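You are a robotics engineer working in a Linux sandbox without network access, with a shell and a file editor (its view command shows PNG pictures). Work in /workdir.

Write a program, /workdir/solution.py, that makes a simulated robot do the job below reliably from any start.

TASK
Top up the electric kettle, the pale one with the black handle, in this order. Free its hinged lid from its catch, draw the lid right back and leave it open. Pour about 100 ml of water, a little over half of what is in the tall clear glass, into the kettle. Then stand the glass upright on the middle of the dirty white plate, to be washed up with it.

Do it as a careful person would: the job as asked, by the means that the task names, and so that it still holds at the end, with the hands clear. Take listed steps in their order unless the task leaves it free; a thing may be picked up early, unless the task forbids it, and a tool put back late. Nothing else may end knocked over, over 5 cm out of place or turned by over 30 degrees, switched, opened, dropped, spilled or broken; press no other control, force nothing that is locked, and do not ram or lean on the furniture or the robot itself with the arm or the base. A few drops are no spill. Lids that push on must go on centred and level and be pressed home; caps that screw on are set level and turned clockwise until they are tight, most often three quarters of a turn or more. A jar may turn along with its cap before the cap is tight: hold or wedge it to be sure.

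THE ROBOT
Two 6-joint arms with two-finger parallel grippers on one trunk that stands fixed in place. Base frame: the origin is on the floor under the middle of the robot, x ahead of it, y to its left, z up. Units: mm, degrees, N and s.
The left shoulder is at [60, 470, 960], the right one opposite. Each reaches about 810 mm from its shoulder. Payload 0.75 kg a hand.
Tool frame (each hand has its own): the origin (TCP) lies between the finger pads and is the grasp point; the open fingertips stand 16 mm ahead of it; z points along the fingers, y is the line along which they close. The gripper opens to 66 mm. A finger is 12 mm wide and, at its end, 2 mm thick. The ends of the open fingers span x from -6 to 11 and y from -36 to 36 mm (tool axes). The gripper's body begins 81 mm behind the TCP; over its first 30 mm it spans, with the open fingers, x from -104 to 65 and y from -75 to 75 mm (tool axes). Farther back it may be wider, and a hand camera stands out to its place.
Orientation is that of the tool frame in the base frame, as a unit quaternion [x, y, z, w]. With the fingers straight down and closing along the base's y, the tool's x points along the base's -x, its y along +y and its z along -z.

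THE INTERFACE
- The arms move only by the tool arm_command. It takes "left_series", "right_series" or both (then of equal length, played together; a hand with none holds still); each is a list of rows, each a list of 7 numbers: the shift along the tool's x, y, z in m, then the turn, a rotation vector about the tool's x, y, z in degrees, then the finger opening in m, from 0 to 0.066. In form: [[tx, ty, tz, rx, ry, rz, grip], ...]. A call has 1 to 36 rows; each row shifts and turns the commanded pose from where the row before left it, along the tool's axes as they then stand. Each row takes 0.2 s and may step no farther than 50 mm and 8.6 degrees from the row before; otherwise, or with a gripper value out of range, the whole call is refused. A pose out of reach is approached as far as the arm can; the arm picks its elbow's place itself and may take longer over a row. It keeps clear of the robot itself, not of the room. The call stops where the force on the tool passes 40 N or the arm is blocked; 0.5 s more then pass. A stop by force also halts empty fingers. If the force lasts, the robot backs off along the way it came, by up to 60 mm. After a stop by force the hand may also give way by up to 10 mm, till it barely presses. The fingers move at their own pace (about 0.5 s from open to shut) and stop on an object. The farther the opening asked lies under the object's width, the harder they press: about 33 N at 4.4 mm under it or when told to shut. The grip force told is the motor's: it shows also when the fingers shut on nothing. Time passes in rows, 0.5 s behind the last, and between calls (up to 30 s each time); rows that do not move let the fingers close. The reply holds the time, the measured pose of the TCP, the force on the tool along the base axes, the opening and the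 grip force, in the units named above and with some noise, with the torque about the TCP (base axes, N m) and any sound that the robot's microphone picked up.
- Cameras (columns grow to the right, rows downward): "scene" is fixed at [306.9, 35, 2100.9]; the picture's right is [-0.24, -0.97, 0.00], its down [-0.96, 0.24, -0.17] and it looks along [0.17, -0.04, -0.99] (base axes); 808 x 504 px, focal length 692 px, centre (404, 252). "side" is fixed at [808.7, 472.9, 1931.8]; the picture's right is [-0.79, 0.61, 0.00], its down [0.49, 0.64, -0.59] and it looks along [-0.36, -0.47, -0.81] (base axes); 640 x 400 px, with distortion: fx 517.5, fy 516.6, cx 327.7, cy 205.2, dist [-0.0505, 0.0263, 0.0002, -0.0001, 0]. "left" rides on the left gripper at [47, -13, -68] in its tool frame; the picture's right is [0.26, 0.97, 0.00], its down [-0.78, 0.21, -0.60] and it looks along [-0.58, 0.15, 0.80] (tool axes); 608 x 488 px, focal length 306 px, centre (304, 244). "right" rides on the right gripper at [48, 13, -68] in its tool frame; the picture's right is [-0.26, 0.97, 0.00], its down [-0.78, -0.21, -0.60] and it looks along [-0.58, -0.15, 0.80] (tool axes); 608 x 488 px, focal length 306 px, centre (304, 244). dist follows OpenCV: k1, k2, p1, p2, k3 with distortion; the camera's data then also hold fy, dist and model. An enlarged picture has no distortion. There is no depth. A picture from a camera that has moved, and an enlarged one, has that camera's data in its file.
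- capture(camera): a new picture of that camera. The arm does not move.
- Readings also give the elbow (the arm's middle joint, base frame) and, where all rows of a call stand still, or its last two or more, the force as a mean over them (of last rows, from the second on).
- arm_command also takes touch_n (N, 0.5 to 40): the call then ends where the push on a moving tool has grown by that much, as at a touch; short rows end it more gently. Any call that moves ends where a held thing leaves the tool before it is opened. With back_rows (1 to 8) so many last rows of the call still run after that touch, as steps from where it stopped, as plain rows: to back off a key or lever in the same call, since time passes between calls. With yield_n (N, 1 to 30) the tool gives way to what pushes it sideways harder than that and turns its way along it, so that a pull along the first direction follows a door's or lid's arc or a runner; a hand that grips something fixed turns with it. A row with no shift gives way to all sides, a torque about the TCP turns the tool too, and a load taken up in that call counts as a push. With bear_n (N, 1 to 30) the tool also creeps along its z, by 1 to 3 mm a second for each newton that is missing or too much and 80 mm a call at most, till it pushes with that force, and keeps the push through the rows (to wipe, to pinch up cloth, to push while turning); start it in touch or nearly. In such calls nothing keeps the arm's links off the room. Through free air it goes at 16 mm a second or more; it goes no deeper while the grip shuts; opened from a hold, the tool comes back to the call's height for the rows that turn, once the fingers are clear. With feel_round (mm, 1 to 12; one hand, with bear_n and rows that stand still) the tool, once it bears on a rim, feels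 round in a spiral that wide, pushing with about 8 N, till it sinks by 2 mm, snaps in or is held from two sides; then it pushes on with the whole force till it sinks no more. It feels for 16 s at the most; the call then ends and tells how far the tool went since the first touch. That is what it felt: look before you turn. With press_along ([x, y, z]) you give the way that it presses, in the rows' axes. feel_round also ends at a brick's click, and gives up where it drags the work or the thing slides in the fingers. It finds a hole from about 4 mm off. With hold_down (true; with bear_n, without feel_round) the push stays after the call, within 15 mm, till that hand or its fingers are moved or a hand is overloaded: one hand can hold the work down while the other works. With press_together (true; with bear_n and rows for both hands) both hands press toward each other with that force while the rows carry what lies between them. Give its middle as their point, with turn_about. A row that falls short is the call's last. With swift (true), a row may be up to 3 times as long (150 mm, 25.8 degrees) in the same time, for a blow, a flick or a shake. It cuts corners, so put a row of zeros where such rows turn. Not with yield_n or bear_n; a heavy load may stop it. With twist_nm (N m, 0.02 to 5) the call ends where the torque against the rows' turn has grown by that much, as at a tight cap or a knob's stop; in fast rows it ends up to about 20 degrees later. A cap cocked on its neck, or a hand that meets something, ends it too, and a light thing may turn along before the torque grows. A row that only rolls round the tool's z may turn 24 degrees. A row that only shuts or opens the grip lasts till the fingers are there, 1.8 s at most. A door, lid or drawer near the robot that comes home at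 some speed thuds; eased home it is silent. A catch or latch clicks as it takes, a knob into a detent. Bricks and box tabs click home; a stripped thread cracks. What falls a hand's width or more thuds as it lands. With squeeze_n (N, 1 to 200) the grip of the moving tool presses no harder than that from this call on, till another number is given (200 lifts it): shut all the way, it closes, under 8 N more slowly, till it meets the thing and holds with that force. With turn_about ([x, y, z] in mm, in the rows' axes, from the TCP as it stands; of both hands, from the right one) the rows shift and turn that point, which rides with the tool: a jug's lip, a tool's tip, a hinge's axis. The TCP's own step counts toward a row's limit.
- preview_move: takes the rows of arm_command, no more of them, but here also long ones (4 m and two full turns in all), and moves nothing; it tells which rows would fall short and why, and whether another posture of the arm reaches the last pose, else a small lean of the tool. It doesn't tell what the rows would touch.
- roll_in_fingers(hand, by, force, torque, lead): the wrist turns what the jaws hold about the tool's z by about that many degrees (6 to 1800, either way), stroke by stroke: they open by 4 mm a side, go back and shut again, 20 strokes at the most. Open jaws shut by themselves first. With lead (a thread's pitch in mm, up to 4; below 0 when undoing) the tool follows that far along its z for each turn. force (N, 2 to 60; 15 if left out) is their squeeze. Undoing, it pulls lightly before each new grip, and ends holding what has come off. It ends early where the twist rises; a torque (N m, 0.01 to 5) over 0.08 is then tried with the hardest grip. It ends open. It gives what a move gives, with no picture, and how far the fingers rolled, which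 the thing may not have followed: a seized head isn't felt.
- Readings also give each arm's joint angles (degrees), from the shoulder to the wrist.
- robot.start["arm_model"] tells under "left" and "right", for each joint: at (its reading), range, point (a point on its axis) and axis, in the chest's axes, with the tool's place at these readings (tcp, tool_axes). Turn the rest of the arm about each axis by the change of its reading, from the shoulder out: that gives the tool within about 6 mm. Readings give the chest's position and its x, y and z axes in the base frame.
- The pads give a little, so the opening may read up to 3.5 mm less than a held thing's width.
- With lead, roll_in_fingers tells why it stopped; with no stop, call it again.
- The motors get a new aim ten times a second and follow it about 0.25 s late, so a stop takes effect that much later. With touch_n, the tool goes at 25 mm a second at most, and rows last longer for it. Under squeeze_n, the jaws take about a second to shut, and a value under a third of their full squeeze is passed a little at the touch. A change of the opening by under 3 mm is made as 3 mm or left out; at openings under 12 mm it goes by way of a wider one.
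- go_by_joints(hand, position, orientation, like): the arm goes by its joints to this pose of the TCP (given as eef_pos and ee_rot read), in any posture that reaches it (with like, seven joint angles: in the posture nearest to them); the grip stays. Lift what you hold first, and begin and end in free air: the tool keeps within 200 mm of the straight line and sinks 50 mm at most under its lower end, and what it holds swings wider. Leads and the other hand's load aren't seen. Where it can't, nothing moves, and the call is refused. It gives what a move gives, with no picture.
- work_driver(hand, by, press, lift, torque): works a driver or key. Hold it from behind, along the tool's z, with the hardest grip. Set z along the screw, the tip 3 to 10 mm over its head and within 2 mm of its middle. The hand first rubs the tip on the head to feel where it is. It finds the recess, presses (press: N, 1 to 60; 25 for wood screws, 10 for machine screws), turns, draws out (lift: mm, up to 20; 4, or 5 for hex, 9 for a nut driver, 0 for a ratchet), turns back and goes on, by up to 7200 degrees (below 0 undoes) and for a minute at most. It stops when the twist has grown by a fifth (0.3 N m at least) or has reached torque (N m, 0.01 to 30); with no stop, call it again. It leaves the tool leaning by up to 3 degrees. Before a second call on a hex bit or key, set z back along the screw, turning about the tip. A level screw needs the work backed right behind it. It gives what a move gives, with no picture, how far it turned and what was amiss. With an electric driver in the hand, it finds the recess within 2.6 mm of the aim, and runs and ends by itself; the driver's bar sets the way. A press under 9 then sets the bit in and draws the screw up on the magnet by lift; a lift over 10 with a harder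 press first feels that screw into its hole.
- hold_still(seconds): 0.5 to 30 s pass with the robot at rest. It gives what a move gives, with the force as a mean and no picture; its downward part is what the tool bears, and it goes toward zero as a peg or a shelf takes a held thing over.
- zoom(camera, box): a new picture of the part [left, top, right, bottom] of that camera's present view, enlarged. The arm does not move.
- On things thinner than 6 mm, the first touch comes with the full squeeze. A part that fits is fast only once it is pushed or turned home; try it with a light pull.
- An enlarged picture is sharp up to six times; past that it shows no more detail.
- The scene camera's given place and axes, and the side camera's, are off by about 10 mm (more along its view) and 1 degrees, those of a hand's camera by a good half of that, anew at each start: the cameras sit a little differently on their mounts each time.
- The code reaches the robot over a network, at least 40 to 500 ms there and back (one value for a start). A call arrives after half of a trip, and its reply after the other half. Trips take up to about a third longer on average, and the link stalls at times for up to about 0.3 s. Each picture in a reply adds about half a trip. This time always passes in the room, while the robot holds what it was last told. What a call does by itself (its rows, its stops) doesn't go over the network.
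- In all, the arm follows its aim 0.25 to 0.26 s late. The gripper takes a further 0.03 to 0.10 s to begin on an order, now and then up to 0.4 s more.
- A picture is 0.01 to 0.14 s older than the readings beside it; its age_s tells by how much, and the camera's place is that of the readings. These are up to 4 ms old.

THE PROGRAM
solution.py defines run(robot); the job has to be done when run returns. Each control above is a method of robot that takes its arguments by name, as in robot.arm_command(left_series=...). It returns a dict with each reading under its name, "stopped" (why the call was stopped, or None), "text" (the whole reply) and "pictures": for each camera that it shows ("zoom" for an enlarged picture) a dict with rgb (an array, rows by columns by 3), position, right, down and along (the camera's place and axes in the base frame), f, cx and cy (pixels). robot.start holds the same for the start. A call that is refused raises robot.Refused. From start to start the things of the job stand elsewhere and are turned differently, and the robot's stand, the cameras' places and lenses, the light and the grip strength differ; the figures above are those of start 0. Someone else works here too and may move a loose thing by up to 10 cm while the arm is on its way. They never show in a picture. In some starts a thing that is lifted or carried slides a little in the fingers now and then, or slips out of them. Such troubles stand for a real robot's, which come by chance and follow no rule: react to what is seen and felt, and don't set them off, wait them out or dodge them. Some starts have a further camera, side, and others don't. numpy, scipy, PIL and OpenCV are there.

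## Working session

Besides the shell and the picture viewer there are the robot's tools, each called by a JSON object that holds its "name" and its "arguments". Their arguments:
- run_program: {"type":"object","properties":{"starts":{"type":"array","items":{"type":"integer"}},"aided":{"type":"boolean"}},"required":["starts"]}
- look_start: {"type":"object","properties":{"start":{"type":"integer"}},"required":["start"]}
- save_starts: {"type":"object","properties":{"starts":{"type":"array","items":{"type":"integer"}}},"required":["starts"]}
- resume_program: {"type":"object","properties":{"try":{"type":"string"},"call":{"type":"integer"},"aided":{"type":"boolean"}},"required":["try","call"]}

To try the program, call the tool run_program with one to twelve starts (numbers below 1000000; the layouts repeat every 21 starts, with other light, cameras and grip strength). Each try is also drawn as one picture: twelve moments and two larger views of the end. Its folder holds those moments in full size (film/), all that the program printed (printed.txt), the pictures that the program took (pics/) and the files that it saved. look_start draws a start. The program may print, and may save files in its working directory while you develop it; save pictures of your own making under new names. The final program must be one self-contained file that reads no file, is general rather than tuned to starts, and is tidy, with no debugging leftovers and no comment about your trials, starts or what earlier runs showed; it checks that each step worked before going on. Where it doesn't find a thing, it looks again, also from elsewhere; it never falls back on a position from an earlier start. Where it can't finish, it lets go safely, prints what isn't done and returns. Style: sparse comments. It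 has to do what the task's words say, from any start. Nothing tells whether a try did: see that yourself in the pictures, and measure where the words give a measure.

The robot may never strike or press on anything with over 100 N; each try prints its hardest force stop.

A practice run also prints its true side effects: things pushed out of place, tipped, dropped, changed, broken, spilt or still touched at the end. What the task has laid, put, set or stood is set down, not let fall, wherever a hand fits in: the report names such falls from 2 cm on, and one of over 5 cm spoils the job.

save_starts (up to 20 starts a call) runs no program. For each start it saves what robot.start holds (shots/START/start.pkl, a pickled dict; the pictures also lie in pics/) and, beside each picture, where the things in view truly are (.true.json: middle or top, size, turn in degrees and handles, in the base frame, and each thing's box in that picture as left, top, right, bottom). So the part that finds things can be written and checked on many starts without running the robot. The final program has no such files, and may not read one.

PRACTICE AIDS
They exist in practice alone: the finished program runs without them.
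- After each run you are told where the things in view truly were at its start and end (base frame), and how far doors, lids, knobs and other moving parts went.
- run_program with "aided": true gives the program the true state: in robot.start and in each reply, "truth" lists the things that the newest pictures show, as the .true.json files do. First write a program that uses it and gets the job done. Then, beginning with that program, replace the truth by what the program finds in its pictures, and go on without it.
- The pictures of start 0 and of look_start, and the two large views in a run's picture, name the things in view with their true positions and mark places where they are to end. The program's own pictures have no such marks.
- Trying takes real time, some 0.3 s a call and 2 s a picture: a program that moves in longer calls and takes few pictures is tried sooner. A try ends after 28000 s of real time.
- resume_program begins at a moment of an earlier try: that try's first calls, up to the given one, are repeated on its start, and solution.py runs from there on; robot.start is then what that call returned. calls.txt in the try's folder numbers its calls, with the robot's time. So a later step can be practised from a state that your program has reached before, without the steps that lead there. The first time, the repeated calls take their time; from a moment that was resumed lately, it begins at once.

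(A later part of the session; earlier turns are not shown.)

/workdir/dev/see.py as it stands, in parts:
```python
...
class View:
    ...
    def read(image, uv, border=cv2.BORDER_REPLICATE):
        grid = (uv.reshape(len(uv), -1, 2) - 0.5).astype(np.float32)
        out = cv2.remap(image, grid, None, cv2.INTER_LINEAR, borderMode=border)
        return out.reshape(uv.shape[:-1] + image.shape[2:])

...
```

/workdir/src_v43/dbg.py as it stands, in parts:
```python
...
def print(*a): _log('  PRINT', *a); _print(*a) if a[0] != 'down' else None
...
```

```bash
cd /workdir; sed -n 331,592p solution.py; python3 - <<'E'
import ast,re
s=open('/workdir/solution.py').read(); t=ast.parse(s)
names=[n.name for n in ast.walk(t) if isinstance(n,(ast.FunctionDef,ast.ClassDef))]
for n in t.body:
    if isinstance(n,ast.Assign):
        for x in ast.walk(n.targets[0]):
            if isinstance(x,ast.Name): names.append(x.id)
    if isinstance(n,(ast.Import,ast.ImportFrom)): names+=[a.asname or a.name for a in n.names]
print('unused:',[n for n in set(names) if len(re.findall(r'\b'+n+r'\b',s))<2])
print(re.findall(r'open\(|pickle|truth|print\(.*',s))
E
```

```text
    """Pixels and weights of an outline's strokes for each pose in x."""
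    R = spin(x[:, 3:6])
    eye = np.einsum('mji,mj->mi', R, view.eye - x[:, :3])
    strokes, weight = outline(eye, x)
    d = (strokes.reshape(len(x), -1, 3) - eye[:, None]) @ (R.transpose(0, 2, 1) @ view.axes)
    return view.pixels(d).reshape(strokes.shape[:3] + (2,)), weight


def matcher(view, outline, extra=None):
    def score(x, sigma):
        uv, weight = drawn(view, outline, x)
        value = (view.edge_strength(uv, sigma) * weight).sum(1) / weight.sum(1).clip(1e-6)
        return value + extra(view, x, sigma) if extra else value
    return score


def sharpness(view, outline, pose, share=0.4):
    """How much better the outline lies where it is than a few pixels aside; less where not that share of it shows."""
    uv, weight = drawn(view, outline, pose[None])
    t = np.linspace(0, 2 * np.pi, 12, endpoint=False)
    aside = view.edge_strength(uv + 9 * np.stack([np.cos(t), np.sin(t)], 1)[:, None, None], 1).mean(0)
    shown = weight[0] * sample(view.clear, uv[:, :, K // 2], cv2.BORDER_CONSTANT)[0]
    return float(((view.edge_strength(uv, 1)[0] - aside) * shown).sum() / max(shown.sum(), share * weight.sum(), 1))


def peaks(score, x, sigma, count, gap):
    """The best rows of x that lie apart from each other."""
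    value = np.concatenate([score(x[i:i + 800], sigma) for i in range(0, len(x), 800)])
    out = []
    while len(out) < count and np.isfinite(value.max()):
        out.append(x[value.argmax()])
        value[np.linalg.norm(x - out[-1], axis=1) < gap] = -np.inf
    return out


def climb(score, seeds, spread, sigmas, count=160):
    """Cross-entropy search from each seed through ever sharper pictures; gives the best pose and its score."""
    free = np.flatnonzero(spread)
    spread = np.array(spread, float)[free]
    share = np.log(count // 10 + 0.5) - np.log(np.arange(count // 10) + 1)
    share /= share.sum()
    fits = []
    for seed in seeds:
        x, cov = np.array(seed, float), np.eye(len(free))
        for sigma in np.repeat(sigmas, 4):
            d = RNG.standard_normal((count, len(free))) @ np.linalg.cholesky(cov).T
            tries = np.tile(x, (count, 1))
            tries[:, free] += d * spread
            value = score(tries, sigma) - 0.002 * (((tries - seed)[:, free] / spread) ** 2).sum(1)
            best = np.argsort(-value)[:len(share)]
            x = share @ tries[best]
            cov = 0.3 * cov + 0.7 * (d[best].T * share) @ d[best] + 1e-7 * np.eye(len(free))
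        fits.append((x, float(score(x[None], sigmas[-1])[0])))
    return max(fits, key=lambda fit: fit[1])


def spots(centre, reach, step):
    t = np.arange(-reach, reach + 0.1, step)
    dx, dy = (a.ravel() for a in np.meshgrid(t, t))
    x = np.tile(np.array(centre, float), (len(dx), 1))
    x[:, :2] += np.stack([dx, dy], 1)
    return x[np.hypot(dx, dy) <= reach + 0.1]


def find_plate(view, near, reach, rise):
    score, sigmas = matcher(view, plate_outline, plate_colours), view.scales(near, 7)
    return climb(score, peaks(score, spots(near, reach, 9), sigmas[0], 3, 40), [6, 6, rise, 0, 0, 0], sigmas, 80)


def find_body(view, near, reach):
    score, sigmas = matcher(view, body_outline, kettle_colours), view.scales(near, 4.5)
    return climb(score, peaks(score, spots(near, reach, 7), sigmas[0], 4, 40), [5, 5, 4, 0, 0, 0, 0], sigmas, 80)


def fit_kettle(view, near, rise):
    score = matcher(view, kettle_outline)
    return climb(score, [near] * 3, [4, 4, rise, 0, 0, 3, 4 * (near[6] > 0)], view.scales(near, 2.5))[0]


def find_kettle(view, body, rise, known=None):
    """The kettle's pose from the rough place of its body, open or shut; it is most likely turned as it is known."""
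    match, sigmas = matcher(view, kettle_outline, dark_parts), view.scales(body, 2.5)

    def score(x, sigma):
        return match(x, sigma) + (0 if known is None else 0.04 * np.exp(-(wrapped(x[:, 5] - known[5]) / 8) ** 2))

    def best(lid):
        grid = body + list(itertools.product((-3, 0, 3), (-3, 0, 3), (-4, 0, 4), [0], [0], range(0, 360, 6), [lid]))
        fits = [climb(score, [seed], [3, 3, rise, 0, 0, 4, 4 * (lid > 0)], sigmas, 120)
                for seed in peaks(score, grid, sigmas[0], 7, 18)]
        return fit_kettle(view, max(fits, key=lambda fit: fit[1])[0], rise)

    # A shut lid's outline fits the open rim too, so an open lid counts by its own edges.
    poses = np.array([best(0), best(LID_OPEN)])
    return poses[np.argmax(score(poses, 1) + [0.015, 0.5 * sharpness(view, lid_outline, poses[1])])]


def alike(a, b):
    """Whether two poses of the kettle agree."""
    return apart(a, b) < 20 and abs(wrapped(a[5] - b[5])) < 12 and abs(a[6] - b[6]) < 20


def likeness(then, now, points):
    """Correlation of the fine detail in two pictures of a fixed camera, within the outline of points."""
    inside = cv2.fillConvexPoly(np.zeros_like(now.clear), cv2.convexHull(now.project(points).astype(np.int32)), 1) > 0
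    a, b = ((view.blurred(1) - view.blurred(3)).mean(-1)[inside] for view in (then, now))
    return float(np.corrcoef(a, b)[0, 1])


def find_glass(view, near, reach, free):
    score, sigmas = matcher(view, glass_outline), view.scales(near, 2)
    x = spots(near, reach, 3)
    x = x[free(x[:, :3])]
    if not len(x):
        return near
    return climb(score, peaks(score, x, sigmas[0], 8, 10), [2.5, 2.5, 3.5, 0, 0, 0], sigmas, 100)[0]


def fit_held_glass(view, near, grip, between):
    """The pose of the glass in the fingers, from where it last sat; between is the line along which they close."""
    score, axis = matcher(view, held_outline, rim_grain), spin(near[3:]) @ UP
    between = unit(between - axis * (between @ axis))
    frame, height = np.array([axis, between, np.cross(axis, between)]), (grip - near[:3]) @ axis
    lowest, highest = GRIP_HEIGHT + 1, GLASS_TOP + 13

    def poses(x):
        turn = x[:, 3:] @ frame[1:]
        return np.c_[grip + np.einsum('mij,mj->mi', spin(turn), near[:3] - grip + x[:, :3] @ frame), near[3:] + turn]

    def likely(x, sigma):
        change = np.log1p((x / [4, 1, 4, 1.5, 1]) ** 2) @ [2, 1, 1, 1, 1]
        held_at = height - x[:, 0]
        beyond = held_at - held_at.clip(lowest, highest)
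        doubt = ((held_at - 110) / 25).clip(0, 1)   # the water's edge looks like the rim of a glass that has slid far
        return score(poses(x), sigma) - 0.003 * change - 0.002 * beyond ** 2 - 0.04 * doubt

    slides = height - np.arange(lowest - 6, highest, 1.5)
    grid = np.array(list(itertools.product(slides, [0], range(-9, 10, 3), range(-16, 17, 4), [0])))
    seeds = [np.zeros(5)] + peaks(likely, grid, 2, 8, 5)
    return poses(climb(likely, seeds, [1.5, 0.7, 2, 2, 0.7], (2, 1.3, 1))[0][None])[0]


LEVELS = np.arange(22, 118, 0.25)


def level_outline(eye, x):
    near, far = ring(29.3, 0, 36), ring(28.3, 0, 36)
    return gather(eye, (near, facing(eye, near, 0)), (far, ~facing(eye, far, 0) & (eye[:, 2:] > 0)))


def level_scores(view, glass):
    """For each height in an upright glass, how well the water's edge fits there."""
    x = np.pad(glass[:3] + LEVELS[:, None] * spin(glass[3:])[:, 2], ((0, 0), (0, 3)))
    return ndi.gaussian_filter1d(matcher(view, level_outline)(x, 1), 2)


# ---------------------------------------------------------------- where a hand camera truly is

def nominal_mount(side):
    along = unit(np.array([-0.576, 0.154 * side, 0.803]))
    right = unit(np.cross(along, UP))
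    return np.array([47.2, -12.7 * side, -67.8]), np.stack([right, np.cross(along, right), along], 1)


def finger_points(points, opening):
    """Points given from one finger's pad, on both fingers in the tool frame."""
    return [(np.array(points, float) + [0, opening / 2, 0]) * [1, s, 1] for s in (1, -1)]


def finger_edges(opening):
    out = []
    for ends, strokes in (([(-1.6, 0, 16), (-21.3, 5.4, -40)], 8), ([(8.55, 0, 16), (-1.6, 0, 16)], 2),
                          ([(14.6, 14.9, -14), (8.55, 2, 16)], 6)):
        for (a, b), way in zip(finger_points(ends, opening), (1, -1)):
            out.append(a + (b - a) * steps(0.05, 0.95, strokes)[:, ::way, None])
    return np.concatenate(out)


def fit_mount(views, side):
    """Place and axes of a hand's camera in the tool frame, from the dark fingers' outlines, and the score."""
    eye, axes = nominal_mount(side)

    def score(x, sigma):
        total = 0
        for view, opening in views:
            d = finger_edges(opening).reshape(-1, 3) - (eye + x[:, :3] @ axes.T)[:, None]
            uv = view.pixels(d @ (spin(x[:, 3:]) @ axes)).reshape(len(x), -1, K, 2)
            inside, _, outside = view.across(uv, sigma)
            step = (np.exp(outside) - np.exp(inside)).mean(-1)
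            total = total + (step / (np.abs(step) + 50)).mean(1)
        return total / len(views)

    t = np.arange(-12, 12.1, 1.5)
    grid = np.pad(np.stack(np.meshgrid(t, t, 2 * t), -1).reshape(-1, 3), ((0, 0), (0, 3)))
    x, value = climb(score, peaks(score, grid, 4, 5, 5), [1.5, 1.5, 3, 0.35, 0.35, 0.35], (3, 1.8, 1, 0.7))
    return (eye + axes @ x[:3], spin(x[3:]) @ axes), value


def thin_lines(view):
    """Pixels on thin bright lines, with the lines' directions."""
    g = np.log(view.rgb[..., 2].astype(np.float32) + 12)
    gx, gy, xx, xy, yy = (ndi.gaussian_filter(g, 1.3, order=o) for o in ((0, 1), (1, 0), (0, 2), (1, 1), (2, 0)))
    half, angle = np.hypot((xx - yy) / 2, xy), 0.5 * np.arctan2(-2 * xy, yy - xx)
    bend, nx, ny = (xx + yy) / 2 - half, np.cos(angle), np.sin(angle)
    t = -(gx * nx + gy * ny) / np.minimum(bend, -1e-9)
    on = (bend < -0.008) & (np.abs(bend + 2 * half) < -0.45 * bend) & (np.abs(t * nx) < 0.5) & (np.abs(t * ny) < 0.5)
    on &= (ndi.minimum_filter(g, 9) > np.log(47)) & (view.clear > 0)
    v, u = np.nonzero(on)
    return np.stack([u + (t * nx)[on], v + (t * ny)[on]], 1) + 0.5, np.stack([-ny[on], nx[on]], 1)


def fit_tiles(view):
    """From the wall's diagonal 100 mm tiles: the turn that sets the camera's axes right, and the wall's x."""
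    diagonals = np.array([[0, 1, 1], [0, 1, -1]]) / np.sqrt(2)
    uv, run = thin_lines(view)
    ray = unit(np.c_[(uv - view.centre) / view.f, np.ones(len(uv))] @ view.axes.T)
    plane = unit(np.cross(ray, run @ view.axes[:, :2].T))
    miss = np.abs(plane @ diagonals.T) / np.sqrt(1.0001 - (ray @ diagonals.T) ** 2)
    keep = (miss.min(1) < 0.25) & (ray[:, 0] > 0.4) & (ray[:, 2] > -0.45)
    ray, family = ray[keep], miss.argmin(1)[keep]
    if len(ray) < 300:
        return None
    across = diagonals[1 - family]

    # The right turn makes both families of joints periodic on the wall.
    t = np.arange(-9, 9.1, 1.5)
    turns = np.stack(np.meshgrid(t, t, t), -1).reshape(-1, 3)
    turns = spin(turns[np.linalg.norm(turns, axis=1) < 10.6])
    few = slice(None, None, max(1, len(ray) // 1200))
    r = ray[few] @ turns.transpose(0, 2, 1)
    bins = np.round((r * across[few]).sum(2) / r[..., 0] * 128).astype(int) % 1024
    bins += 1024 * family[few] + 2048 * np.arange(len(turns))[:, None]
    rates = np.fft.rfftfreq(1024, 1 / 128)
    band = (rates > 3.2) & (rates < 12.5)
    waves = np.fft.rfft(np.bincount(bins.ravel(), minlength=2048 * len(turns)).reshape(-1, 2, 1024))[..., band]
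    power = np.sqrt(np.abs(waves)).sum(1) / rates[band] ** 0.05
    i, j = np.unravel_index(power.argmax(), power.shape)
    E, rate, phase = turns[i], rates[band][j], -np.angle(waves[i, :, j]) / (2 * np.pi)

    for k in range(24):
        r = ray @ E.T
        w = (r * across).sum(1) / r[:, 0]
        slope = (across - w[:, None] * [1, 0, 0]) / r[:, :1]
        px = view.f / rate / np.linalg.norm(slope, axis=1)
        off = ((w * rate - phase[family] + 0.5) % 1 - 0.5) * px
        J = np.c_[np.cross(r, slope) * rate, w, family - 1, -family] * px[:, None]
        weight = (1 - (off / max(1.4, 8 * 0.8 ** k)) ** 2).clip(0) ** 2
        H = J.T @ (J * weight[:, None]) + 1e-6 * np.eye(6)
        d = -np.linalg.solve(H, J.T @ (weight * off))
        E, rate, phase = spin(np.degrees(d[:3])) @ E, rate + d[3], phase + d[4:]
    hits = np.bincount(family[np.abs(off) < 1], minlength=2)
    doubt = np.degrees(np.sqrt(np.diag(np.linalg.inv(H))[:3].max()))
    if hits.min() < 120 or hits.sum() < 0.2 * len(ray) or doubt > 0.3 or not 3 < rate < 13:
        return None
    return E, view.eye[0] + 100 * rate


# ---------------------------------------------------------------- room to move

def cylinder_gap(p, radius, top):
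    side, above = np.hypot(p[..., 0], p[..., 1]) - radius, p[..., 2] - top
    return np.hypot(side.clip(0), above.clip(0)) + np.maximum(side, above).clip(None, 0)
unused: []
["print(f'Not done: the right amount of water ({self.full_ml - left:.0f} ml were poured).')", 'open(', 'open(', 'open(', 'print(f"Not done: {\', \'.join(job.todo) or \'the last check\'} ({trouble}).")']
```

{"name": "run_program", "arguments": {"starts": [1137,1138,1139,1140,1141,1142,1143,1144,1145,1146,1147,1148]}}

```text
start 1137: the program ran to its end; ended at 439 s after 213 calls; force stops 0; side effects: none; picture: runs/044_start1137/film.png
truly, at the start (base frame, mm): kettle lid middle [585.0, 238.0, 1109.0], turned to -0.0 degrees (shut 0.0, open 82.0); tall glass middle [559.0, 33.0, 985.0], turned 123.0 degrees; electric kettle middle [609.0, 223.0, 1008.0], turned -30.0 degrees; plate top [580.0, -220.0, 916.0], turned -90.0 degrees; dinner plate middle [580.0, -220.0, 922.0], turned -90.0 degrees
truly, at the end (base frame, mm): kettle lid middle [631.0, 212.0, 1166.0], turned to 81.8 degrees (shut 0.0, open 82.0); tall glass middle [581.0, -223.0, 991.0], turned 87.0 degrees; electric kettle middle [612.0, 222.0, 1008.0], turned -30.0 degrees; plate top [580.0, -220.0, 916.0], turned -90.0 degrees
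truly, parts that move: kettle lid turns from 0 (shut) to 82 (open) degrees: -0 at the start, -0 to 82 on the way, 81.8 at the end; cutlery drawer slides from 0 (shut) to 420 (open) mm: 0 at the start, 0 to 0 on the way, 0 at the end; kettle switch turns from 0 (shut) to 14 (open) degrees: -0 at the start, -0 to -0 on the way, 0 at the end; dial turns from 0 (shut) to 355 (open) degrees: 0 at the start, 0 to 0 on the way, 0 at the end

start 1138: the program ran to its end; ended at 451 s after 229 calls; force stops 0; side effects: none; picture: runs/044_start1138/film.png
truly, at the start (base frame, mm): kettle lid middle [411.0, 102.0, 1109.0], turned to -0.0 degrees (shut 0.0, open 82.0); tall glass middle [438.0, -144.0, 985.0], turned 158.0 degrees; electric kettle middle [428.0, 79.0, 1008.0], turned -53.0 degrees; plate top [430.0, -370.0, 916.0], turned -90.0 degrees; dinner plate middle [430.0, -370.0, 922.0], turned -90.0 degrees; dial middle [570.0, 570.0, 958.0], turned to 0.0 degrees (shut 0.0, open 355.0); dish brush middle [560.0, -555.0, 930.0], turned -82.0 degrees; kitchen timer middle [570.0, 570.0, 927.0], turned -65.0 degrees; fork middle [625.0, -555.0, 921.0], turned -87.0 degrees; cutlery drawer middle [489.0, -468.0, 774.0], slid to 0.0 (shut 0.0, open 420.0)
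truly, at the end (base frame, mm): kettle lid middle [443.0, 59.0, 1166.0], turned to 81.9 degrees (shut 0.0, open 82.0); tall glass middle [430.0, -371.0, 991.0], turned 164.0 degrees; electric kettle middle [430.0, 76.0, 1008.0], turned -54.0 degrees; plate top [430.0, -370.0, 916.0], turned -90.0 degrees; dinner plate middle [430.0, -370.0, 922.0], turned -90.0 degrees; dial middle [570.0, 570.0, 958.0], turned to 0.0 degrees (shut 0.0, open 355.0); dish brush middle [560.0, -555.0, 930.0], turned -82.0 degrees; kitchen timer middle [570.0, 570.0, 927.0], turned -65.0 degrees; fork middle [625.0, -555.0, 921.0], turned -87.0 degrees
truly, parts that move: kettle lid turns from 0 (shut) to 82 (open) degrees: -0 at the start, -0 to 82 on the way, 81.9 at the end; dial turns from 0 (shut) to 355 (open) degrees: 0 at the start, 0 to 0 on the way, 0 at the end; cutlery drawer slides from 0 (shut) to 420 (open) mm: 0 at the start, 0 to 0 on the way, 0 at the end; kettle switch turns from 0 (shut) to 14 (open) degrees: -0 at the start, -0 to -0 on the way, 0 at the end

start 1139: the program ran to its end; ended at 423 s after 200 calls; force stops 0; side effects: none; picture: runs/044_start1139/film.png
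truly, at the start (base frame, mm): kettle lid middle [505.0, 238.0, 1109.0], turned to -0.0 degrees (shut 0.0, open 82.0); tall glass middle [623.0, -15.0, 985.0], turned -67.0 degrees; electric kettle middle [533.0, 241.0, 1008.0], turned 8.0 degrees; plate top [530.0, -270.0, 916.0], turned -90.0 degrees; dinner plate middle [530.0, -270.0, 922.0], turned -90.0 degrees; dish brush middle [660.0, -455.0, 930.0], turned -82.0 degrees
truly, at the end (base frame, mm): kettle lid middle [557.0, 245.0, 1166.0], turned to 82.0 degrees (shut 0.0, open 82.0); tall glass middle [531.0, -274.0, 991.0], turned -117.0 degrees; electric kettle middle [535.0, 241.0, 1008.0], turned 9.0 degrees; plate top [530.0, -270.0, 916.0], turned -90.0 degrees; dinner plate middle [530.0, -270.0, 922.0], turned -90.0 degrees; dish brush middle [660.0, -455.0, 930.0], turned -82.0 degrees
truly, parts that move: kettle lid turns from 0 (shut) to 82 (open) degrees: -0 at the start, -0 to 82 on the way, 82 at the end; kettle switch turns from 0 (shut) to 14 (open) degrees: -0 at the start, -0 to -0 on the way, 0 at the end; cutlery drawer slides from 0 (shut) to 420 (open) mm: 0 at the start, 0 to 0 on the way, 0 at the end

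start 1140: the program ran to its end; ended at 452 s after 235 calls; force stops 0; side effects: none; picture: runs/044_start1140/film.png
truly, at the start (base frame, mm): kettle lid middle [569.0, 190.0, 1109.0], turned to -0.0 degrees (shut 0.0, open 82.0); tall glass middle [557.0, -41.0, 985.0], turned 82.0 degrees; electric kettle middle [563.0, 218.0, 1008.0], turned 102.0 degrees; plate top [530.0, -270.0, 916.0], turned -90.0 degrees; dinner plate middle [530.0, -270.0, 922.0], turned -90.0 degrees; dish brush middle [660.0, -455.0, 930.0], turned -82.0 degrees
truly, at the end (base frame, mm): kettle lid middle [556.0, 239.0, 1166.0], turned to 81.8 degrees (shut 0.0, open 82.0); tall glass middle [531.0, -272.0, 991.0], turned 26.0 degrees; electric kettle middle [560.0, 218.0, 1008.0], turned 100.0 degrees; plate top [530.0, -270.0, 916.0], turned -90.0 degrees; dinner plate middle [530.0, -270.0, 922.0], turned -90.0 degrees; dish brush middle [660.0, -455.0, 930.0], turned -82.0 degrees
truly, parts that move: kettle lid turns from 0 (shut) to 82 (open) degrees: -0 at the start, -0 to 82 on the way, 81.8 at the end; cutlery drawer slides from 0 (shut) to 420 (open) mm: 0 at the start, 0 to 0 on the way, 0 at the end; kettle switch turns from 0 (shut) to 14 (open) degrees: -0 at the start, -0 to -0 on the way, 0 at the end; dial turns from 0 (shut) to 355 (open) degrees: 0 at the start, 0 to 0 on the way, 0 at the end

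start 1141: the program ran to its end; ended at 364 s after 174 calls; force stops 0; side effects: none; picture: runs/044_start1141/film.png
truly, at the start (base frame, mm): kettle lid middle [367.0, 38.0, 1109.0], turned to -0.0 degrees (shut 0.0, open 82.0); tall glass middle [519.0, -167.0, 985.0], turned 144.0 degrees; electric kettle middle [390.0, 54.0, 1008.0], turned 37.0 degrees; plate top [430.0, -370.0, 916.0], turned -90.0 degrees; dinner plate middle [430.0, -370.0, 922.0], turned -90.0 degrees; dial middle [570.0, 570.0, 958.0], turned to 0.0 degrees (shut 0.0, open 355.0); dish brush middle [560.0, -555.0, 930.0], turned -82.0 degrees; kitchen timer middle [570.0, 570.0, 927.0], turned -65.0 degrees; fork middle [625.0, -555.0, 921.0], turned -87.0 degrees; cutlery drawer middle [489.0, -468.0, 774.0], slid to 0.0 (shut 0.0, open 420.0)
truly, at the end (base frame, mm): kettle lid middle [405.0, 66.0, 1166.0], turned to 82.0 degrees (shut 0.0, open 82.0); tall glass middle [430.0, -374.0, 991.0], turned 95.0 degrees; electric kettle middle [388.0, 52.0, 1008.0], turned 38.0 degrees; plate top [430.0, -370.0, 916.0], turned -90.0 degrees; dinner plate middle [430.0, -370.0, 922.0], turned -90.0 degrees; dial middle [570.0, 570.0, 958.0], turned to 0.0 degrees (shut 0.0, open 355.0); dish brush middle [560.0, -555.0, 930.0], turned -82.0 degrees; kitchen timer middle [570.0, 570.0, 927.0], turned -65.0 degrees; fork middle [625.0, -555.0, 921.0], turned -87.0 degrees
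truly, parts that move: kettle lid turns from 0 (shut) to 82 (open) degrees: -0 at the start, -0 to 82 on the way, 82 at the end; dial turns from 0 (shut) to 355 (open) degrees: 0 at the start, 0 to 0 on the way, 0 at the end; cutlery drawer slides from 0 (shut) to 420 (open) mm: 0 at the start, 0 to 0 on the way, 0 at the end; kettle switch turns from 0 (shut) to 14 (open) degrees: -0 at the start, -0 to -0 on the way, 0 at the end

start 1142: the program ran to its end; ended at 371 s after 198 calls; force stops 0; side effects: none; picture: runs/044_start1142/film.png
truly, at the start (base frame, mm): kettle lid middle [403.0, 176.0, 1109.0], turned to -0.0 degrees (shut 0.0, open 82.0); tall glass middle [429.0, -13.0, 985.0], turned -7.0 degrees; electric kettle middle [431.0, 182.0, 1008.0], turned 14.0 degrees; plate top [430.0, -270.0, 916.0], turned -90.0 degrees; dinner plate middle [430.0, -270.0, 922.0], turned -90.0 degrees; dish brush middle [560.0, -455.0, 930.0], turned -82.0 degrees; dial middle [570.0, 670.0, 958.0], turned to 0.0 degrees (shut 0.0, open 355.0); kitchen timer middle [570.0, 670.0, 927.0], turned -65.0 degrees; fork middle [625.0, -455.0, 921.0], turned -87.0 degrees; cutlery drawer middle [489.0, -369.0, 774.0], slid to 0.0 (shut 0.0, open 420.0)
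truly, at the end (base frame, mm): kettle lid middle [451.0, 188.0, 1166.0], turned to 81.8 degrees (shut 0.0, open 82.0); tall glass middle [430.0, -272.0, 991.0], turned -83.0 degrees; electric kettle middle [430.0, 182.0, 1008.0], turned 13.0 degrees; plate top [430.0, -270.0, 916.0], turned -90.0 degrees; dish brush middle [560.0, -455.0, 930.0], turned -82.0 degrees; dinner plate middle [430.0, -270.0, 922.0], turned -90.0 degrees; dial middle [570.0, 670.0, 958.0], turned to 0.0 degrees (shut 0.0, open 355.0); fork middle [625.0, -455.0, 921.0], turned -87.0 degrees; kitchen timer middle [570.0, 670.0, 927.0], turned -65.0 degrees
truly, parts that move: kettle lid turns from 0 (shut) to 82 (open) degrees: -0 at the start, -0 to 82 on the way, 81.8 at the end; dial turns from 0 (shut) to 355 (open) degrees: 0 at the start, 0 to 0 on the way, 0 at the end; cutlery drawer slides from 0 (shut) to 420 (open) mm: 0 at the start, 0 to 0 on the way, 0 at the end; kettle switch turns from 0 (shut) to 14 (open) degrees: -0 at the start, -0 to -0 on the way, 0 at the end

start 1143: the program ran to its end; ended at 361 s after 204 calls; force stops 0; side effects: none; picture: runs/044_start1143/film.png
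truly, at the start (base frame, mm): kettle lid middle [604.0, 325.0, 1109.0], turned to -0.0 degrees (shut 0.0, open 82.0); tall glass middle [536.0, 29.0, 985.0], turned 172.0 degrees; electric kettle middle [606.0, 353.0, 1008.0], turned 86.0 degrees; plate top [480.0, -220.0, 916.0], turned -90.0 degrees; dinner plate middle [480.0, -220.0, 922.0], turned -90.0 degrees; dish brush middle [610.0, -405.0, 930.0], turned -82.0 degrees; fork middle [675.0, -405.0, 921.0], turned -87.0 degrees
truly, at the end (base frame, mm): kettle lid middle [606.0, 373.0, 1166.0], turned to 81.9 degrees (shut 0.0, open 82.0); tall glass middle [479.0, -222.0, 991.0], turned 155.0 degrees; electric kettle middle [605.0, 352.0, 1008.0], turned 86.0 degrees; plate top [480.0, -220.0, 916.0], turned -90.0 degrees; dish brush middle [610.0, -405.0, 930.0], turned -82.0 degrees; dinner plate middle [480.0, -220.0, 922.0], turned -90.0 degrees
truly, parts that move: kettle lid turns from 0 (shut) to 82 (open) degrees: -0 at the start, -0 to 82 on the way, 81.9 at the end; cutlery drawer slides from 0 (shut) to 420 (open) mm: 0 at the start, 0 to 0 on the way, 0 at the end; kettle switch turns from 0 (shut) to 14 (open) degrees: -0 at the start, -0 to -0 on the way, 0 at the end; dial turns from 0 (shut) to 355 (open) degrees: 0 at the start, 0 to 0 on the way, 0 at the end

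start 1144: the program ran to its end; ended at 556 s after 287 calls; force stops 0; side effects: none; picture: runs/044_start1144/film.png
truly, at the start (base frame, mm): kettle lid middle [366.0, 103.0, 1109.0], turned to -0.0 degrees (shut 0.0, open 82.0); tall glass middle [409.0, -119.0, 985.0], turned -71.0 degrees; electric kettle middle [338.0, 103.0, 1008.0], turned -178.0 degrees; plate top [430.0, -370.0, 916.0], turned -90.0 degrees; dinner plate middle [430.0, -370.0, 922.0], turned -90.0 degrees; dial middle [570.0, 570.0, 958.0], turned to 0.0 degrees (shut 0.0, open 355.0); kettle switch middle [310.0, 199.0, 932.0], turned to -0.0 degrees (shut 0.0, open 14.0); dish brush middle [560.0, -555.0, 930.0], turned -82.0 degrees; kitchen timer middle [570.0, 570.0, 927.0], turned -65.0 degrees; fork middle [625.0, -555.0, 921.0], turned -87.0 degrees; cutlery drawer middle [489.0, -468.0, 774.0], slid to 0.0 (shut 0.0, open 420.0)
truly, at the end (base frame, mm): kettle lid middle [315.0, 105.0, 1166.0], turned to 81.8 degrees (shut 0.0, open 82.0); tall glass middle [427.0, -371.0, 991.0], turned -84.0 degrees; electric kettle middle [337.0, 106.0, 1008.0], turned -177.0 degrees; plate top [430.0, -370.0, 916.0], turned -90.0 degrees; dinner plate middle [430.0, -370.0, 922.0], turned -90.0 degrees; dial middle [570.0, 570.0, 958.0], turned to 0.0 degrees (shut 0.0, open 355.0); dish brush middle [560.0, -555.0, 930.0], turned -82.0 degrees; kitchen timer middle [570.0, 570.0, 927.0], turned -65.0 degrees; kettle switch middle [307.0, 201.0, 932.0], turned to 0.0 degrees (shut 0.0, open 14.0); fork middle [625.0, -555.0, 921.0], turned -87.0 degrees
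truly, parts that move: kettle lid turns from 0 (shut) to 82 (open) degrees: -0 at the start, -0 to 82 on the way, 81.8 at the end; dial turns from 0 (shut) to 355 (open) degrees: 0 at the start, 0 to 0 on the way, 0 at the end; kettle switch turns from 0 (shut) to 14 (open) degrees: -0 at the start, -0 to -0 on the way, 0 at the end; cutlery drawer slides from 0 (shut) to 420 (open) mm: 0 at the start, 0 to 0 on the way, 0 at the end

start 1145: the program ran to its end; ended at 452 s after 214 calls; force stops 0; side effects: none; picture: runs/044_start1145/film.png
truly, at the start (base frame, mm): kettle lid middle [563.0, 280.0, 1109.0], turned to -0.0 degrees (shut 0.0, open 82.0); tall glass middle [616.0, 0.0, 985.0], turned -135.0 degrees; electric kettle middle [589.0, 269.0, 1008.0], turned -22.0 degrees; plate top [580.0, -220.0, 916.0], turned -90.0 degrees; dinner plate middle [580.0, -220.0, 922.0], turned -90.0 degrees
truly, at the end (base frame, mm): kettle lid middle [611.0, 261.0, 1166.0], turned to 81.8 degrees (shut 0.0, open 82.0); tall glass middle [580.0, -223.0, 991.0], turned -161.0 degrees; electric kettle middle [591.0, 269.0, 1008.0], turned -22.0 degrees; plate top [580.0, -220.0, 916.0], turned -90.0 degrees
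truly, parts that move: kettle lid turns from 0 (shut) to 82 (open) degrees: -0 at the start, -0 to 82 on the way, 81.8 at the end; kettle switch turns from 0 (shut) to 14 (open) degrees: -0 at the start, -0 to -0 on the way, 0 at the end; cutlery drawer slides from 0 (shut) to 420 (open) mm: 0 at the start, 0 to 0 on the way, 0 at the end; dial turns from 0 (shut) to 355 (open) degrees: 0 at the start, 0 to 0 on the way, 0 at the end

start 1146: the program ran to its end; ended at 420 s after 206 calls; force stops 0; side effects: none; picture: runs/044_start1146/film.png
truly, at the start (base frame, mm): kettle lid middle [612.0, 308.0, 1109.0], turned to -0.0 degrees (shut 0.0, open 82.0); tall glass middle [558.0, -77.0, 985.0], turned -49.0 degrees; electric kettle middle [613.0, 336.0, 1008.0], turned 90.0 degrees; plate top [530.0, -270.0, 916.0], turned -90.0 degrees; dinner plate middle [530.0, -270.0, 922.0], turned -90.0 degrees; dish brush middle [660.0, -455.0, 930.0], turned -82.0 degrees
truly, at the end (base frame, mm): kettle lid middle [611.0, 356.0, 1166.0], turned to 82.0 degrees (shut 0.0, open 82.0); tall glass middle [529.0, -273.0, 991.0], turned -67.0 degrees; electric kettle middle [611.0, 334.0, 1008.0], turned 89.0 degrees; plate top [530.0, -270.0, 916.0], turned -90.0 degrees; dinner plate middle [530.0, -270.0, 922.0], turned -90.0 degrees; dish brush middle [660.0, -455.0, 930.0], turned -82.0 degrees
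truly, parts that move: kettle lid turns from 0 (shut) to 82 (open) degrees: -0 at the start, -0 to 82 on the way, 82 at the end; kettle switch turns from 0 (shut) to 14 (open) degrees: -0 at the start, -0 to -0 on the way, 0 at the end; dial turns from 0 (shut) to 355 (open) degrees: 0 at the start, 0 to 0 on the way, 0 at the end

start 1147: the program ran to its end; ended at 449 s after 232 calls; force stops 0; side effects: none; picture: runs/044_start1147/film.png
truly, at the start (base frame, mm): kettle lid middle [557.0, 201.0, 1109.0], turned to -0.0 degrees (shut 0.0, open 82.0); tall glass middle [578.0, 3.0, 985.0], turned 148.0 degrees; electric kettle middle [531.0, 212.0, 1008.0], turned 159.0 degrees; plate top [530.0, -270.0, 916.0], turned -90.0 degrees; kettle switch middle [544.0, 310.0, 932.0], turned to -0.0 degrees (shut 0.0, open 14.0); dinner plate middle [530.0, -270.0, 922.0], turned -90.0 degrees; dish brush middle [660.0, -455.0, 930.0], turned -82.0 degrees
truly, at the end (base frame, mm): kettle lid middle [509.0, 219.0, 1166.0], turned to 81.8 degrees (shut 0.0, open 82.0); tall glass middle [530.0, -273.0, 991.0], turned 82.0 degrees; electric kettle middle [529.0, 212.0, 1008.0], turned 158.0 degrees; plate top [530.0, -270.0, 916.0], turned -90.0 degrees; kettle switch middle [543.0, 310.0, 932.0], turned to 0.0 degrees (shut 0.0, open 14.0); dinner plate middle [530.0, -270.0, 922.0], turned -90.0 degrees; dish brush middle [660.0, -455.0, 930.0], turned -82.0 degrees
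truly, parts that move: kettle lid turns from 0 (shut) to 82 (open) degrees: -0 at the start, -0 to 82 on the way, 81.8 at the end; kettle switch turns from 0 (shut) to 14 (open) degrees: -0 at the start, -0 to -0 on the way, 0 at the end; dial turns from 0 (shut) to 355 (open) degrees: 0 at the start, 0 to 0 on the way, 0 at the end

start 1148: the program ran to its end; ended at 654 s after 273 calls; force stops 0; side effects: none; picture: runs/044_start1148/film.png
truly, at the start (base frame, mm): kettle lid middle [565.0, 278.0, 1109.0], turned to -0.0 degrees (shut 0.0, open 82.0); tall glass middle [645.0, -33.0, 985.0], turned 136.0 degrees; electric kettle middle [537.0, 285.0, 1008.0], turned 168.0 degrees; plate top [530.0, -270.0, 916.0], turned -90.0 degrees; kettle switch middle [534.0, 384.0, 932.0], turned to -0.0 degrees (shut 0.0, open 14.0); dinner plate middle [530.0, -270.0, 922.0], turned -90.0 degrees; dish brush middle [660.0, -455.0, 930.0], turned -82.0 degrees
truly, at the end (base frame, mm): kettle lid middle [513.0, 289.0, 1166.0], turned to 81.8 degrees (shut 0.0, open 82.0); tall glass middle [530.0, -274.0, 991.0], turned 121.0 degrees; electric kettle middle [534.0, 285.0, 1008.0], turned 168.0 degrees; plate top [530.0, -270.0, 916.0], turned -90.0 degrees; kettle switch middle [531.0, 385.0, 932.0], turned to 0.0 degrees (shut 0.0, open 14.0); dinner plate middle [530.0, -270.0, 922.0], turned -90.0 degrees; dish brush middle [660.0, -455.0, 930.0], turned -82.0 degrees
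truly, parts that move: kettle lid turns from 0 (shut) to 82 (open) degrees: -0 at the start, -0 to 82 on the way, 81.8 at the end; kettle switch turns from 0 (shut) to 14 (open) degrees: -0 at the start, -0 to -0 on the way, 0 at the end; dial turns from 0 (shut) to 355 (open) degrees: 0 at the start, 0 to 0 on the way, 0 at the end
```

```bash
cd /workdir; for d in runs/044_*; do echo "$d: $(cat $d/printed.txt | head -3)"; done; python3 dev/fin_ml.py 044; cat dev/fin_ml.py
```

```text
runs/044_start1137: 
runs/044_start1138: 
runs/044_start1139: 
runs/044_start1140: 
runs/044_start1141: 
runs/044_start1142: 
runs/044_start1143: 
runs/044_start1144: 
runs/044_start1145: 
runs/044_start1146: 
runs/044_start1147: 
runs/044_start1148: 
start1137 before 177 (s0.31) after 74 (s0.26) poured 103
start1138 before 179 (s0.33) after 69 (s0.29) poured 110
start1139 before 178 (s0.30) after 71 (s0.29) poured 107
start1140 before 176 (s0.33) after 68 (s0.28) poured 108
start1141 before 166 (s0.26) after 71 (s0.28) poured 94
start1142 before 179 (s0.33) after 74 (s0.26) poured 105
start1143 before 177 (s0.32) after 73 (s0.28) poured 103
start1144 before 177 (s0.29) after 85 (s0.27) poured 92
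start1145 before 180 (s0.33) after 74 (s0.27) poured 106
start1146 before 175 (s0.23) after 83 (s0.25) poured 92
start1147 before 177 (s0.34) after 79 (s0.28) poured 98
start1148 before 177 (s0.26) after 73 (s0.27) poured 103
# amounts from the saved pictures alone: first and last view of the standing glass
import sys,glob,json,os; sys.path.insert(0,'/workdir/dev')
import numpy as np, cv2
from sol import *
from viz import grid,gam,draw
def pic(f):
    j=json.load(open(f[:-3]+'json')); j['rgb']=cv2.imread(f)[...,::-1].copy(); return View(j)
def measure(f,z):
    V=pic(f); d=V.axes[:,2]; best=None
    # the glass is somewhere on the counter below the middle of the picture
    t=np.arange(170,420,4.); a=np.arange(-24,24.1,.8)
    h=bearing(d); sc=matcher(V,glass_outline); fits=[]
    for zs,far in (((-14,0,14),320),((-28,-14,0,14,28),420),((-28,0,28),300)):
        x=np.array([[V.eye[0]+r*np.cos(np.radians(h+b)),V.eye[1]+r*np.sin(np.radians(h+b)),z+dz,0,0,0] for r in t if r<far for b in a for dz in zs])
        fits+=[climb(sc,[seed],[3,3,5,2.5,2.5,0],(3,2.2,1.6,1,1),160)[0] for seed in peaks(sc,x,3,22,14)]
        P=max(fits,key=lambda P:sharpness(V,glass_outline,P))
        if sharpness(V,glass_outline,P)>.235: break
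    s=level_scores(V,P); lv=LEVELS[s.argmax()]
    im=gam(V.rgb.copy(),.75); im=cv2.resize(im,None,fx=2,fy=2,interpolation=cv2.INTER_CUBIC)
    draw(im,drawn(V,glass_outline,P[None])[0][:,:,::3],(0,255,0),2)
    L=np.r_[P[:3]+lv*spin(P[3:])[:,2],P[3:]]; uv,w=drawn(V,level_outline,L[None]); draw(im,uv[0][w[0]>0][::2,0],(255,0,0),2)
    c=(V.project(P[:3]+75*UP)*2).astype(int); im=np.pad(im,((220,220),(220,220),(0,0)))[c[1]+220-190:c[1]+220+190,c[0]+220-125:c[0]+220+125][::-1,::-1].copy()
    cv2.putText(im,f'{water_ml(lv):.0f} ml',(4,20),0,.7,(255,255,0),2)
    return water_ml(lv),sharpness(V,glass_outline,P),im
ims=[]
for d in sorted(glob.glob(f'/workdir/runs/{sys.argv[1]}_*')):
    F=sorted(glob.glob(d+'/pics/*.png'),key=lambda f:int(os.path.basename(f).split('_')[0]))
    z=next(i for i,f in enumerate(F) if 'zoom' in f)
    first=[f for f in F[z:] if 'right' in f][1]; last=[f for f in F if 'right' in os.path.basename(f)][-1]
    a,b=measure(first,COUNTER),measure(last,COUNTER+6)
    cv2.putText(a[2],d[-4:],(4,370),0,.7,(255,255,0),2); ims+=[a[2],b[2]]
    print(d[-9:],f'before {a[0]:.0f} (s{a[1]:.2f}) after {b[0]:.0f} (s{b[1]:.2f}) poured {a[0]-b[0]:.0f}',flush=True)
grid(ims,8)
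```

View /workdir/pics/z.png

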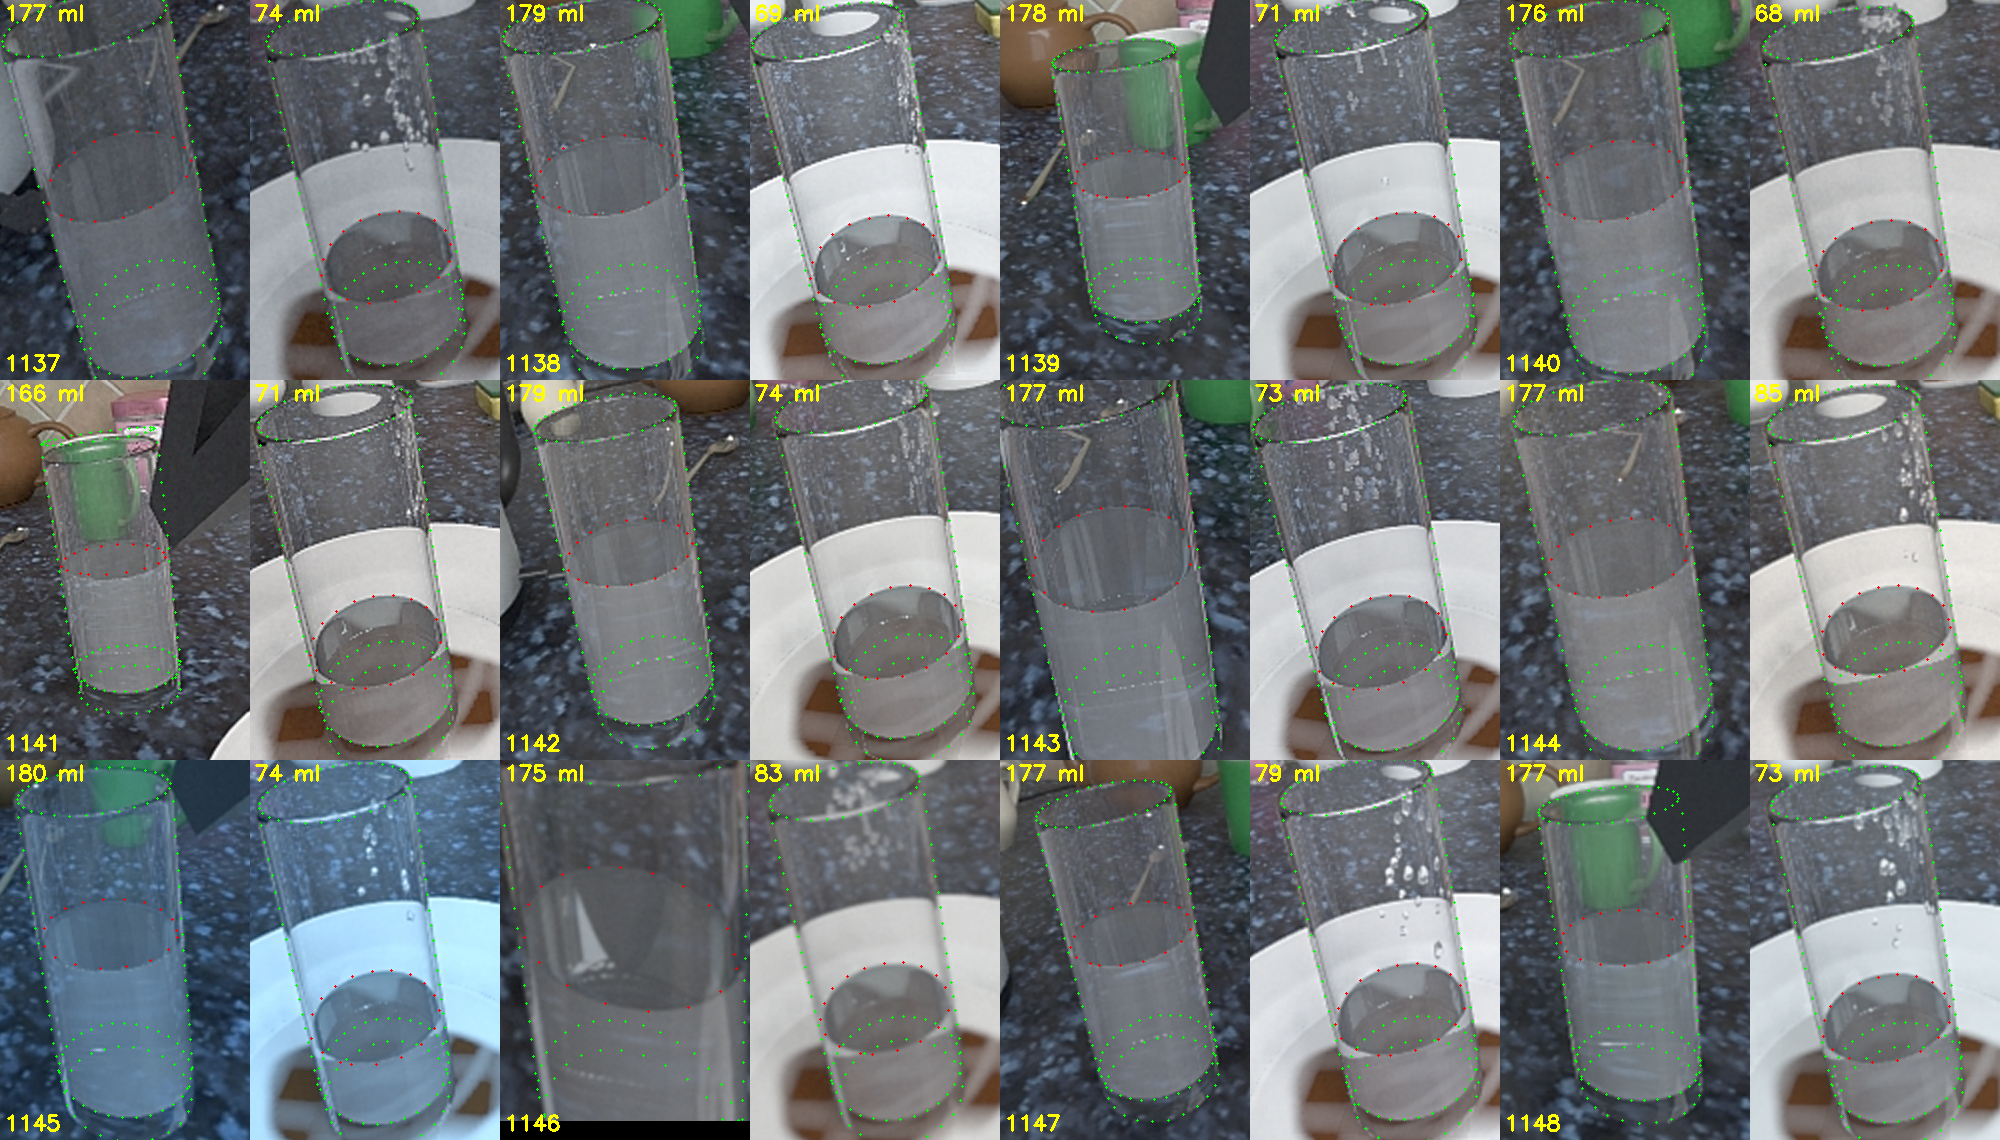

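View /workdir/runs/044_start1148/film.png

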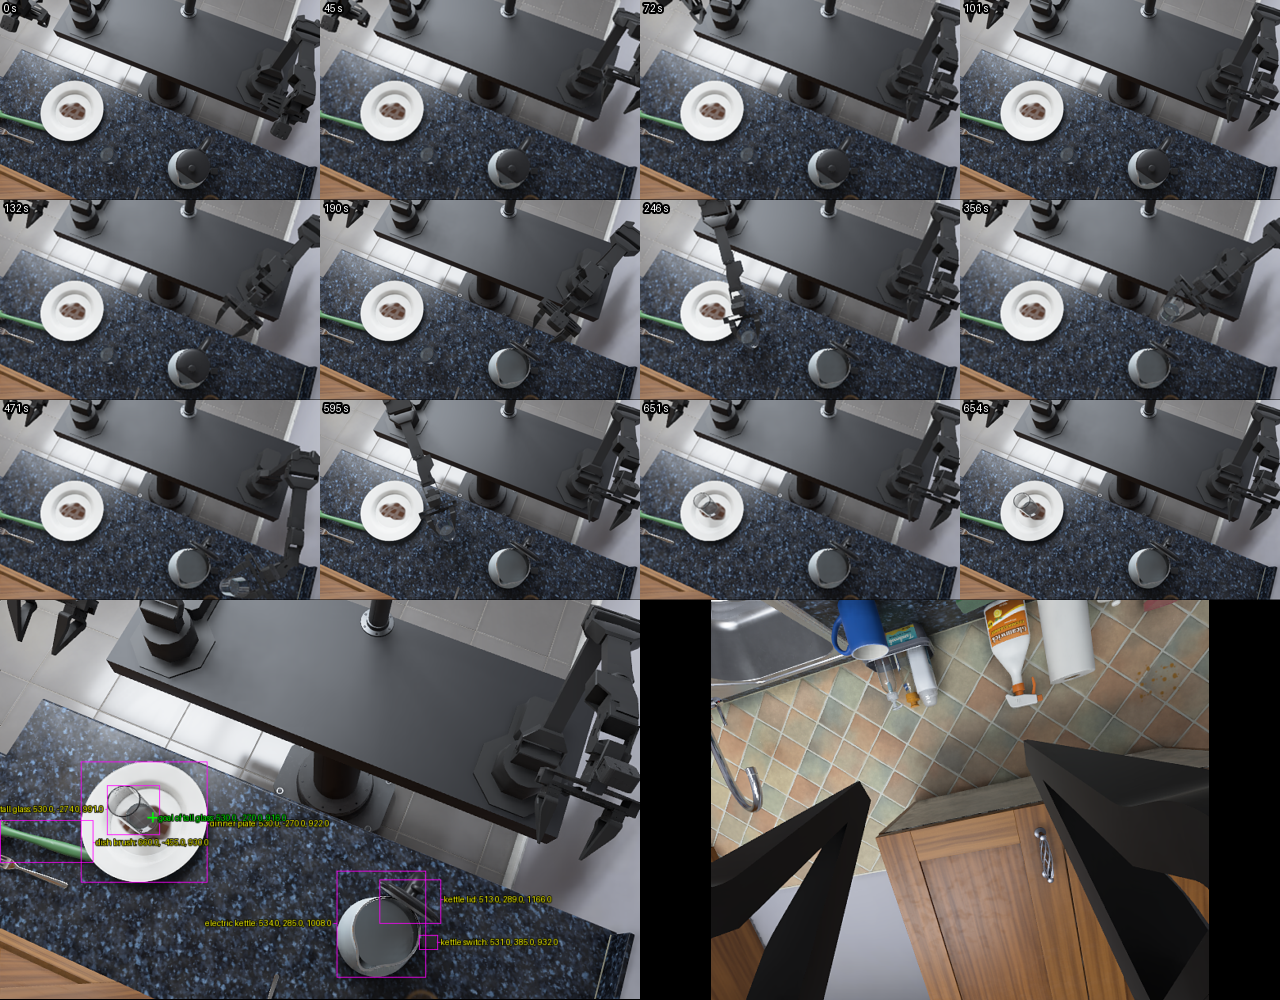

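```bash
cd /workdir; cat dev/slips.py | head -40; head -30 runs/044_start1148/calls.txt | cut -c1-200; ls runs/044_start1148
```

```text
import glob,re,numpy as np,sys
num=lambda s:[float(x) for x in re.findall(r'-?\d+\.?\d*(?:e[-+]?\d+)?',s)]
n=0
for d in sorted(glob.glob('/workdir/runs/0[2-9][0-9]_*')):
    if int(d[14:17])<int(sys.argv[1]): continue
    try: L=open(d+'/log.txt').read().split('\n')
    except Exception: continue
    n+=1; step='';prev=None;pose=None;pp=None;k=0;ev=[]
    for l in L:
        if l and l[0] not in ' ':
            step=' '.join(l.split()[:2]); k=0
            if step.startswith('grasp'): prev=None
        if 'held_outline' in l: pp=pose; pose=num(l.split('held_outline')[1]); k+=1
        if 'TROUBLE' in l and 'left the' in l and prev is not None: ev.append(f'OUT in {step} after z {pose[2]-910:.0f}'); prev=None
        if '-> see_load' in l:
            v=num(l)
            if len(v)<7: continue
            if prev is not None and v[0]-prev[0]>7: ev.append(f'{step}#{k} slid {v[0]-prev[0]:.0f} z {pp[2]-910:.0f}->{pose[2]-910:.0f} lean {np.hypot(*pose[3:5]):.0f} s{pose[6]:.2f}')
            prev=v
    if ev: print(d[14:],'|',' | '.join(ev))
print(n)
1 1.1 s go_by_joints
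2 5.9 s arm_command
3 7.7 s arm_command
4 8.9 s arm_command
5 9.4 s capture
6 11.8 s arm_command
7 13.0 s arm_command
8 13.5 s capture
9 15.7 s arm_command
10 16.3 s capture
11 22.6 s arm_command
12 23.9 s arm_command
13 24.4 s capture
14 33.1 s arm_command
15 36.6 s arm_command
16 37.8 s arm_command
17 38.3 s capture
18 44.7 s arm_command
19 45.9 s arm_command
20 46.4 s capture
21 49.8 s arm_command
22 51.0 s go_by_joints
23 55.9 s arm_command
24 57.6 s arm_command
25 58.8 s arm_command
26 59.4 s capture
27 61.4 s arm_command
28 62.6 s arm_command
29 63.0 s capture
30 65.3 s arm_command
calls.txt
film
film.png
pics
printed.txt
solution.py
```

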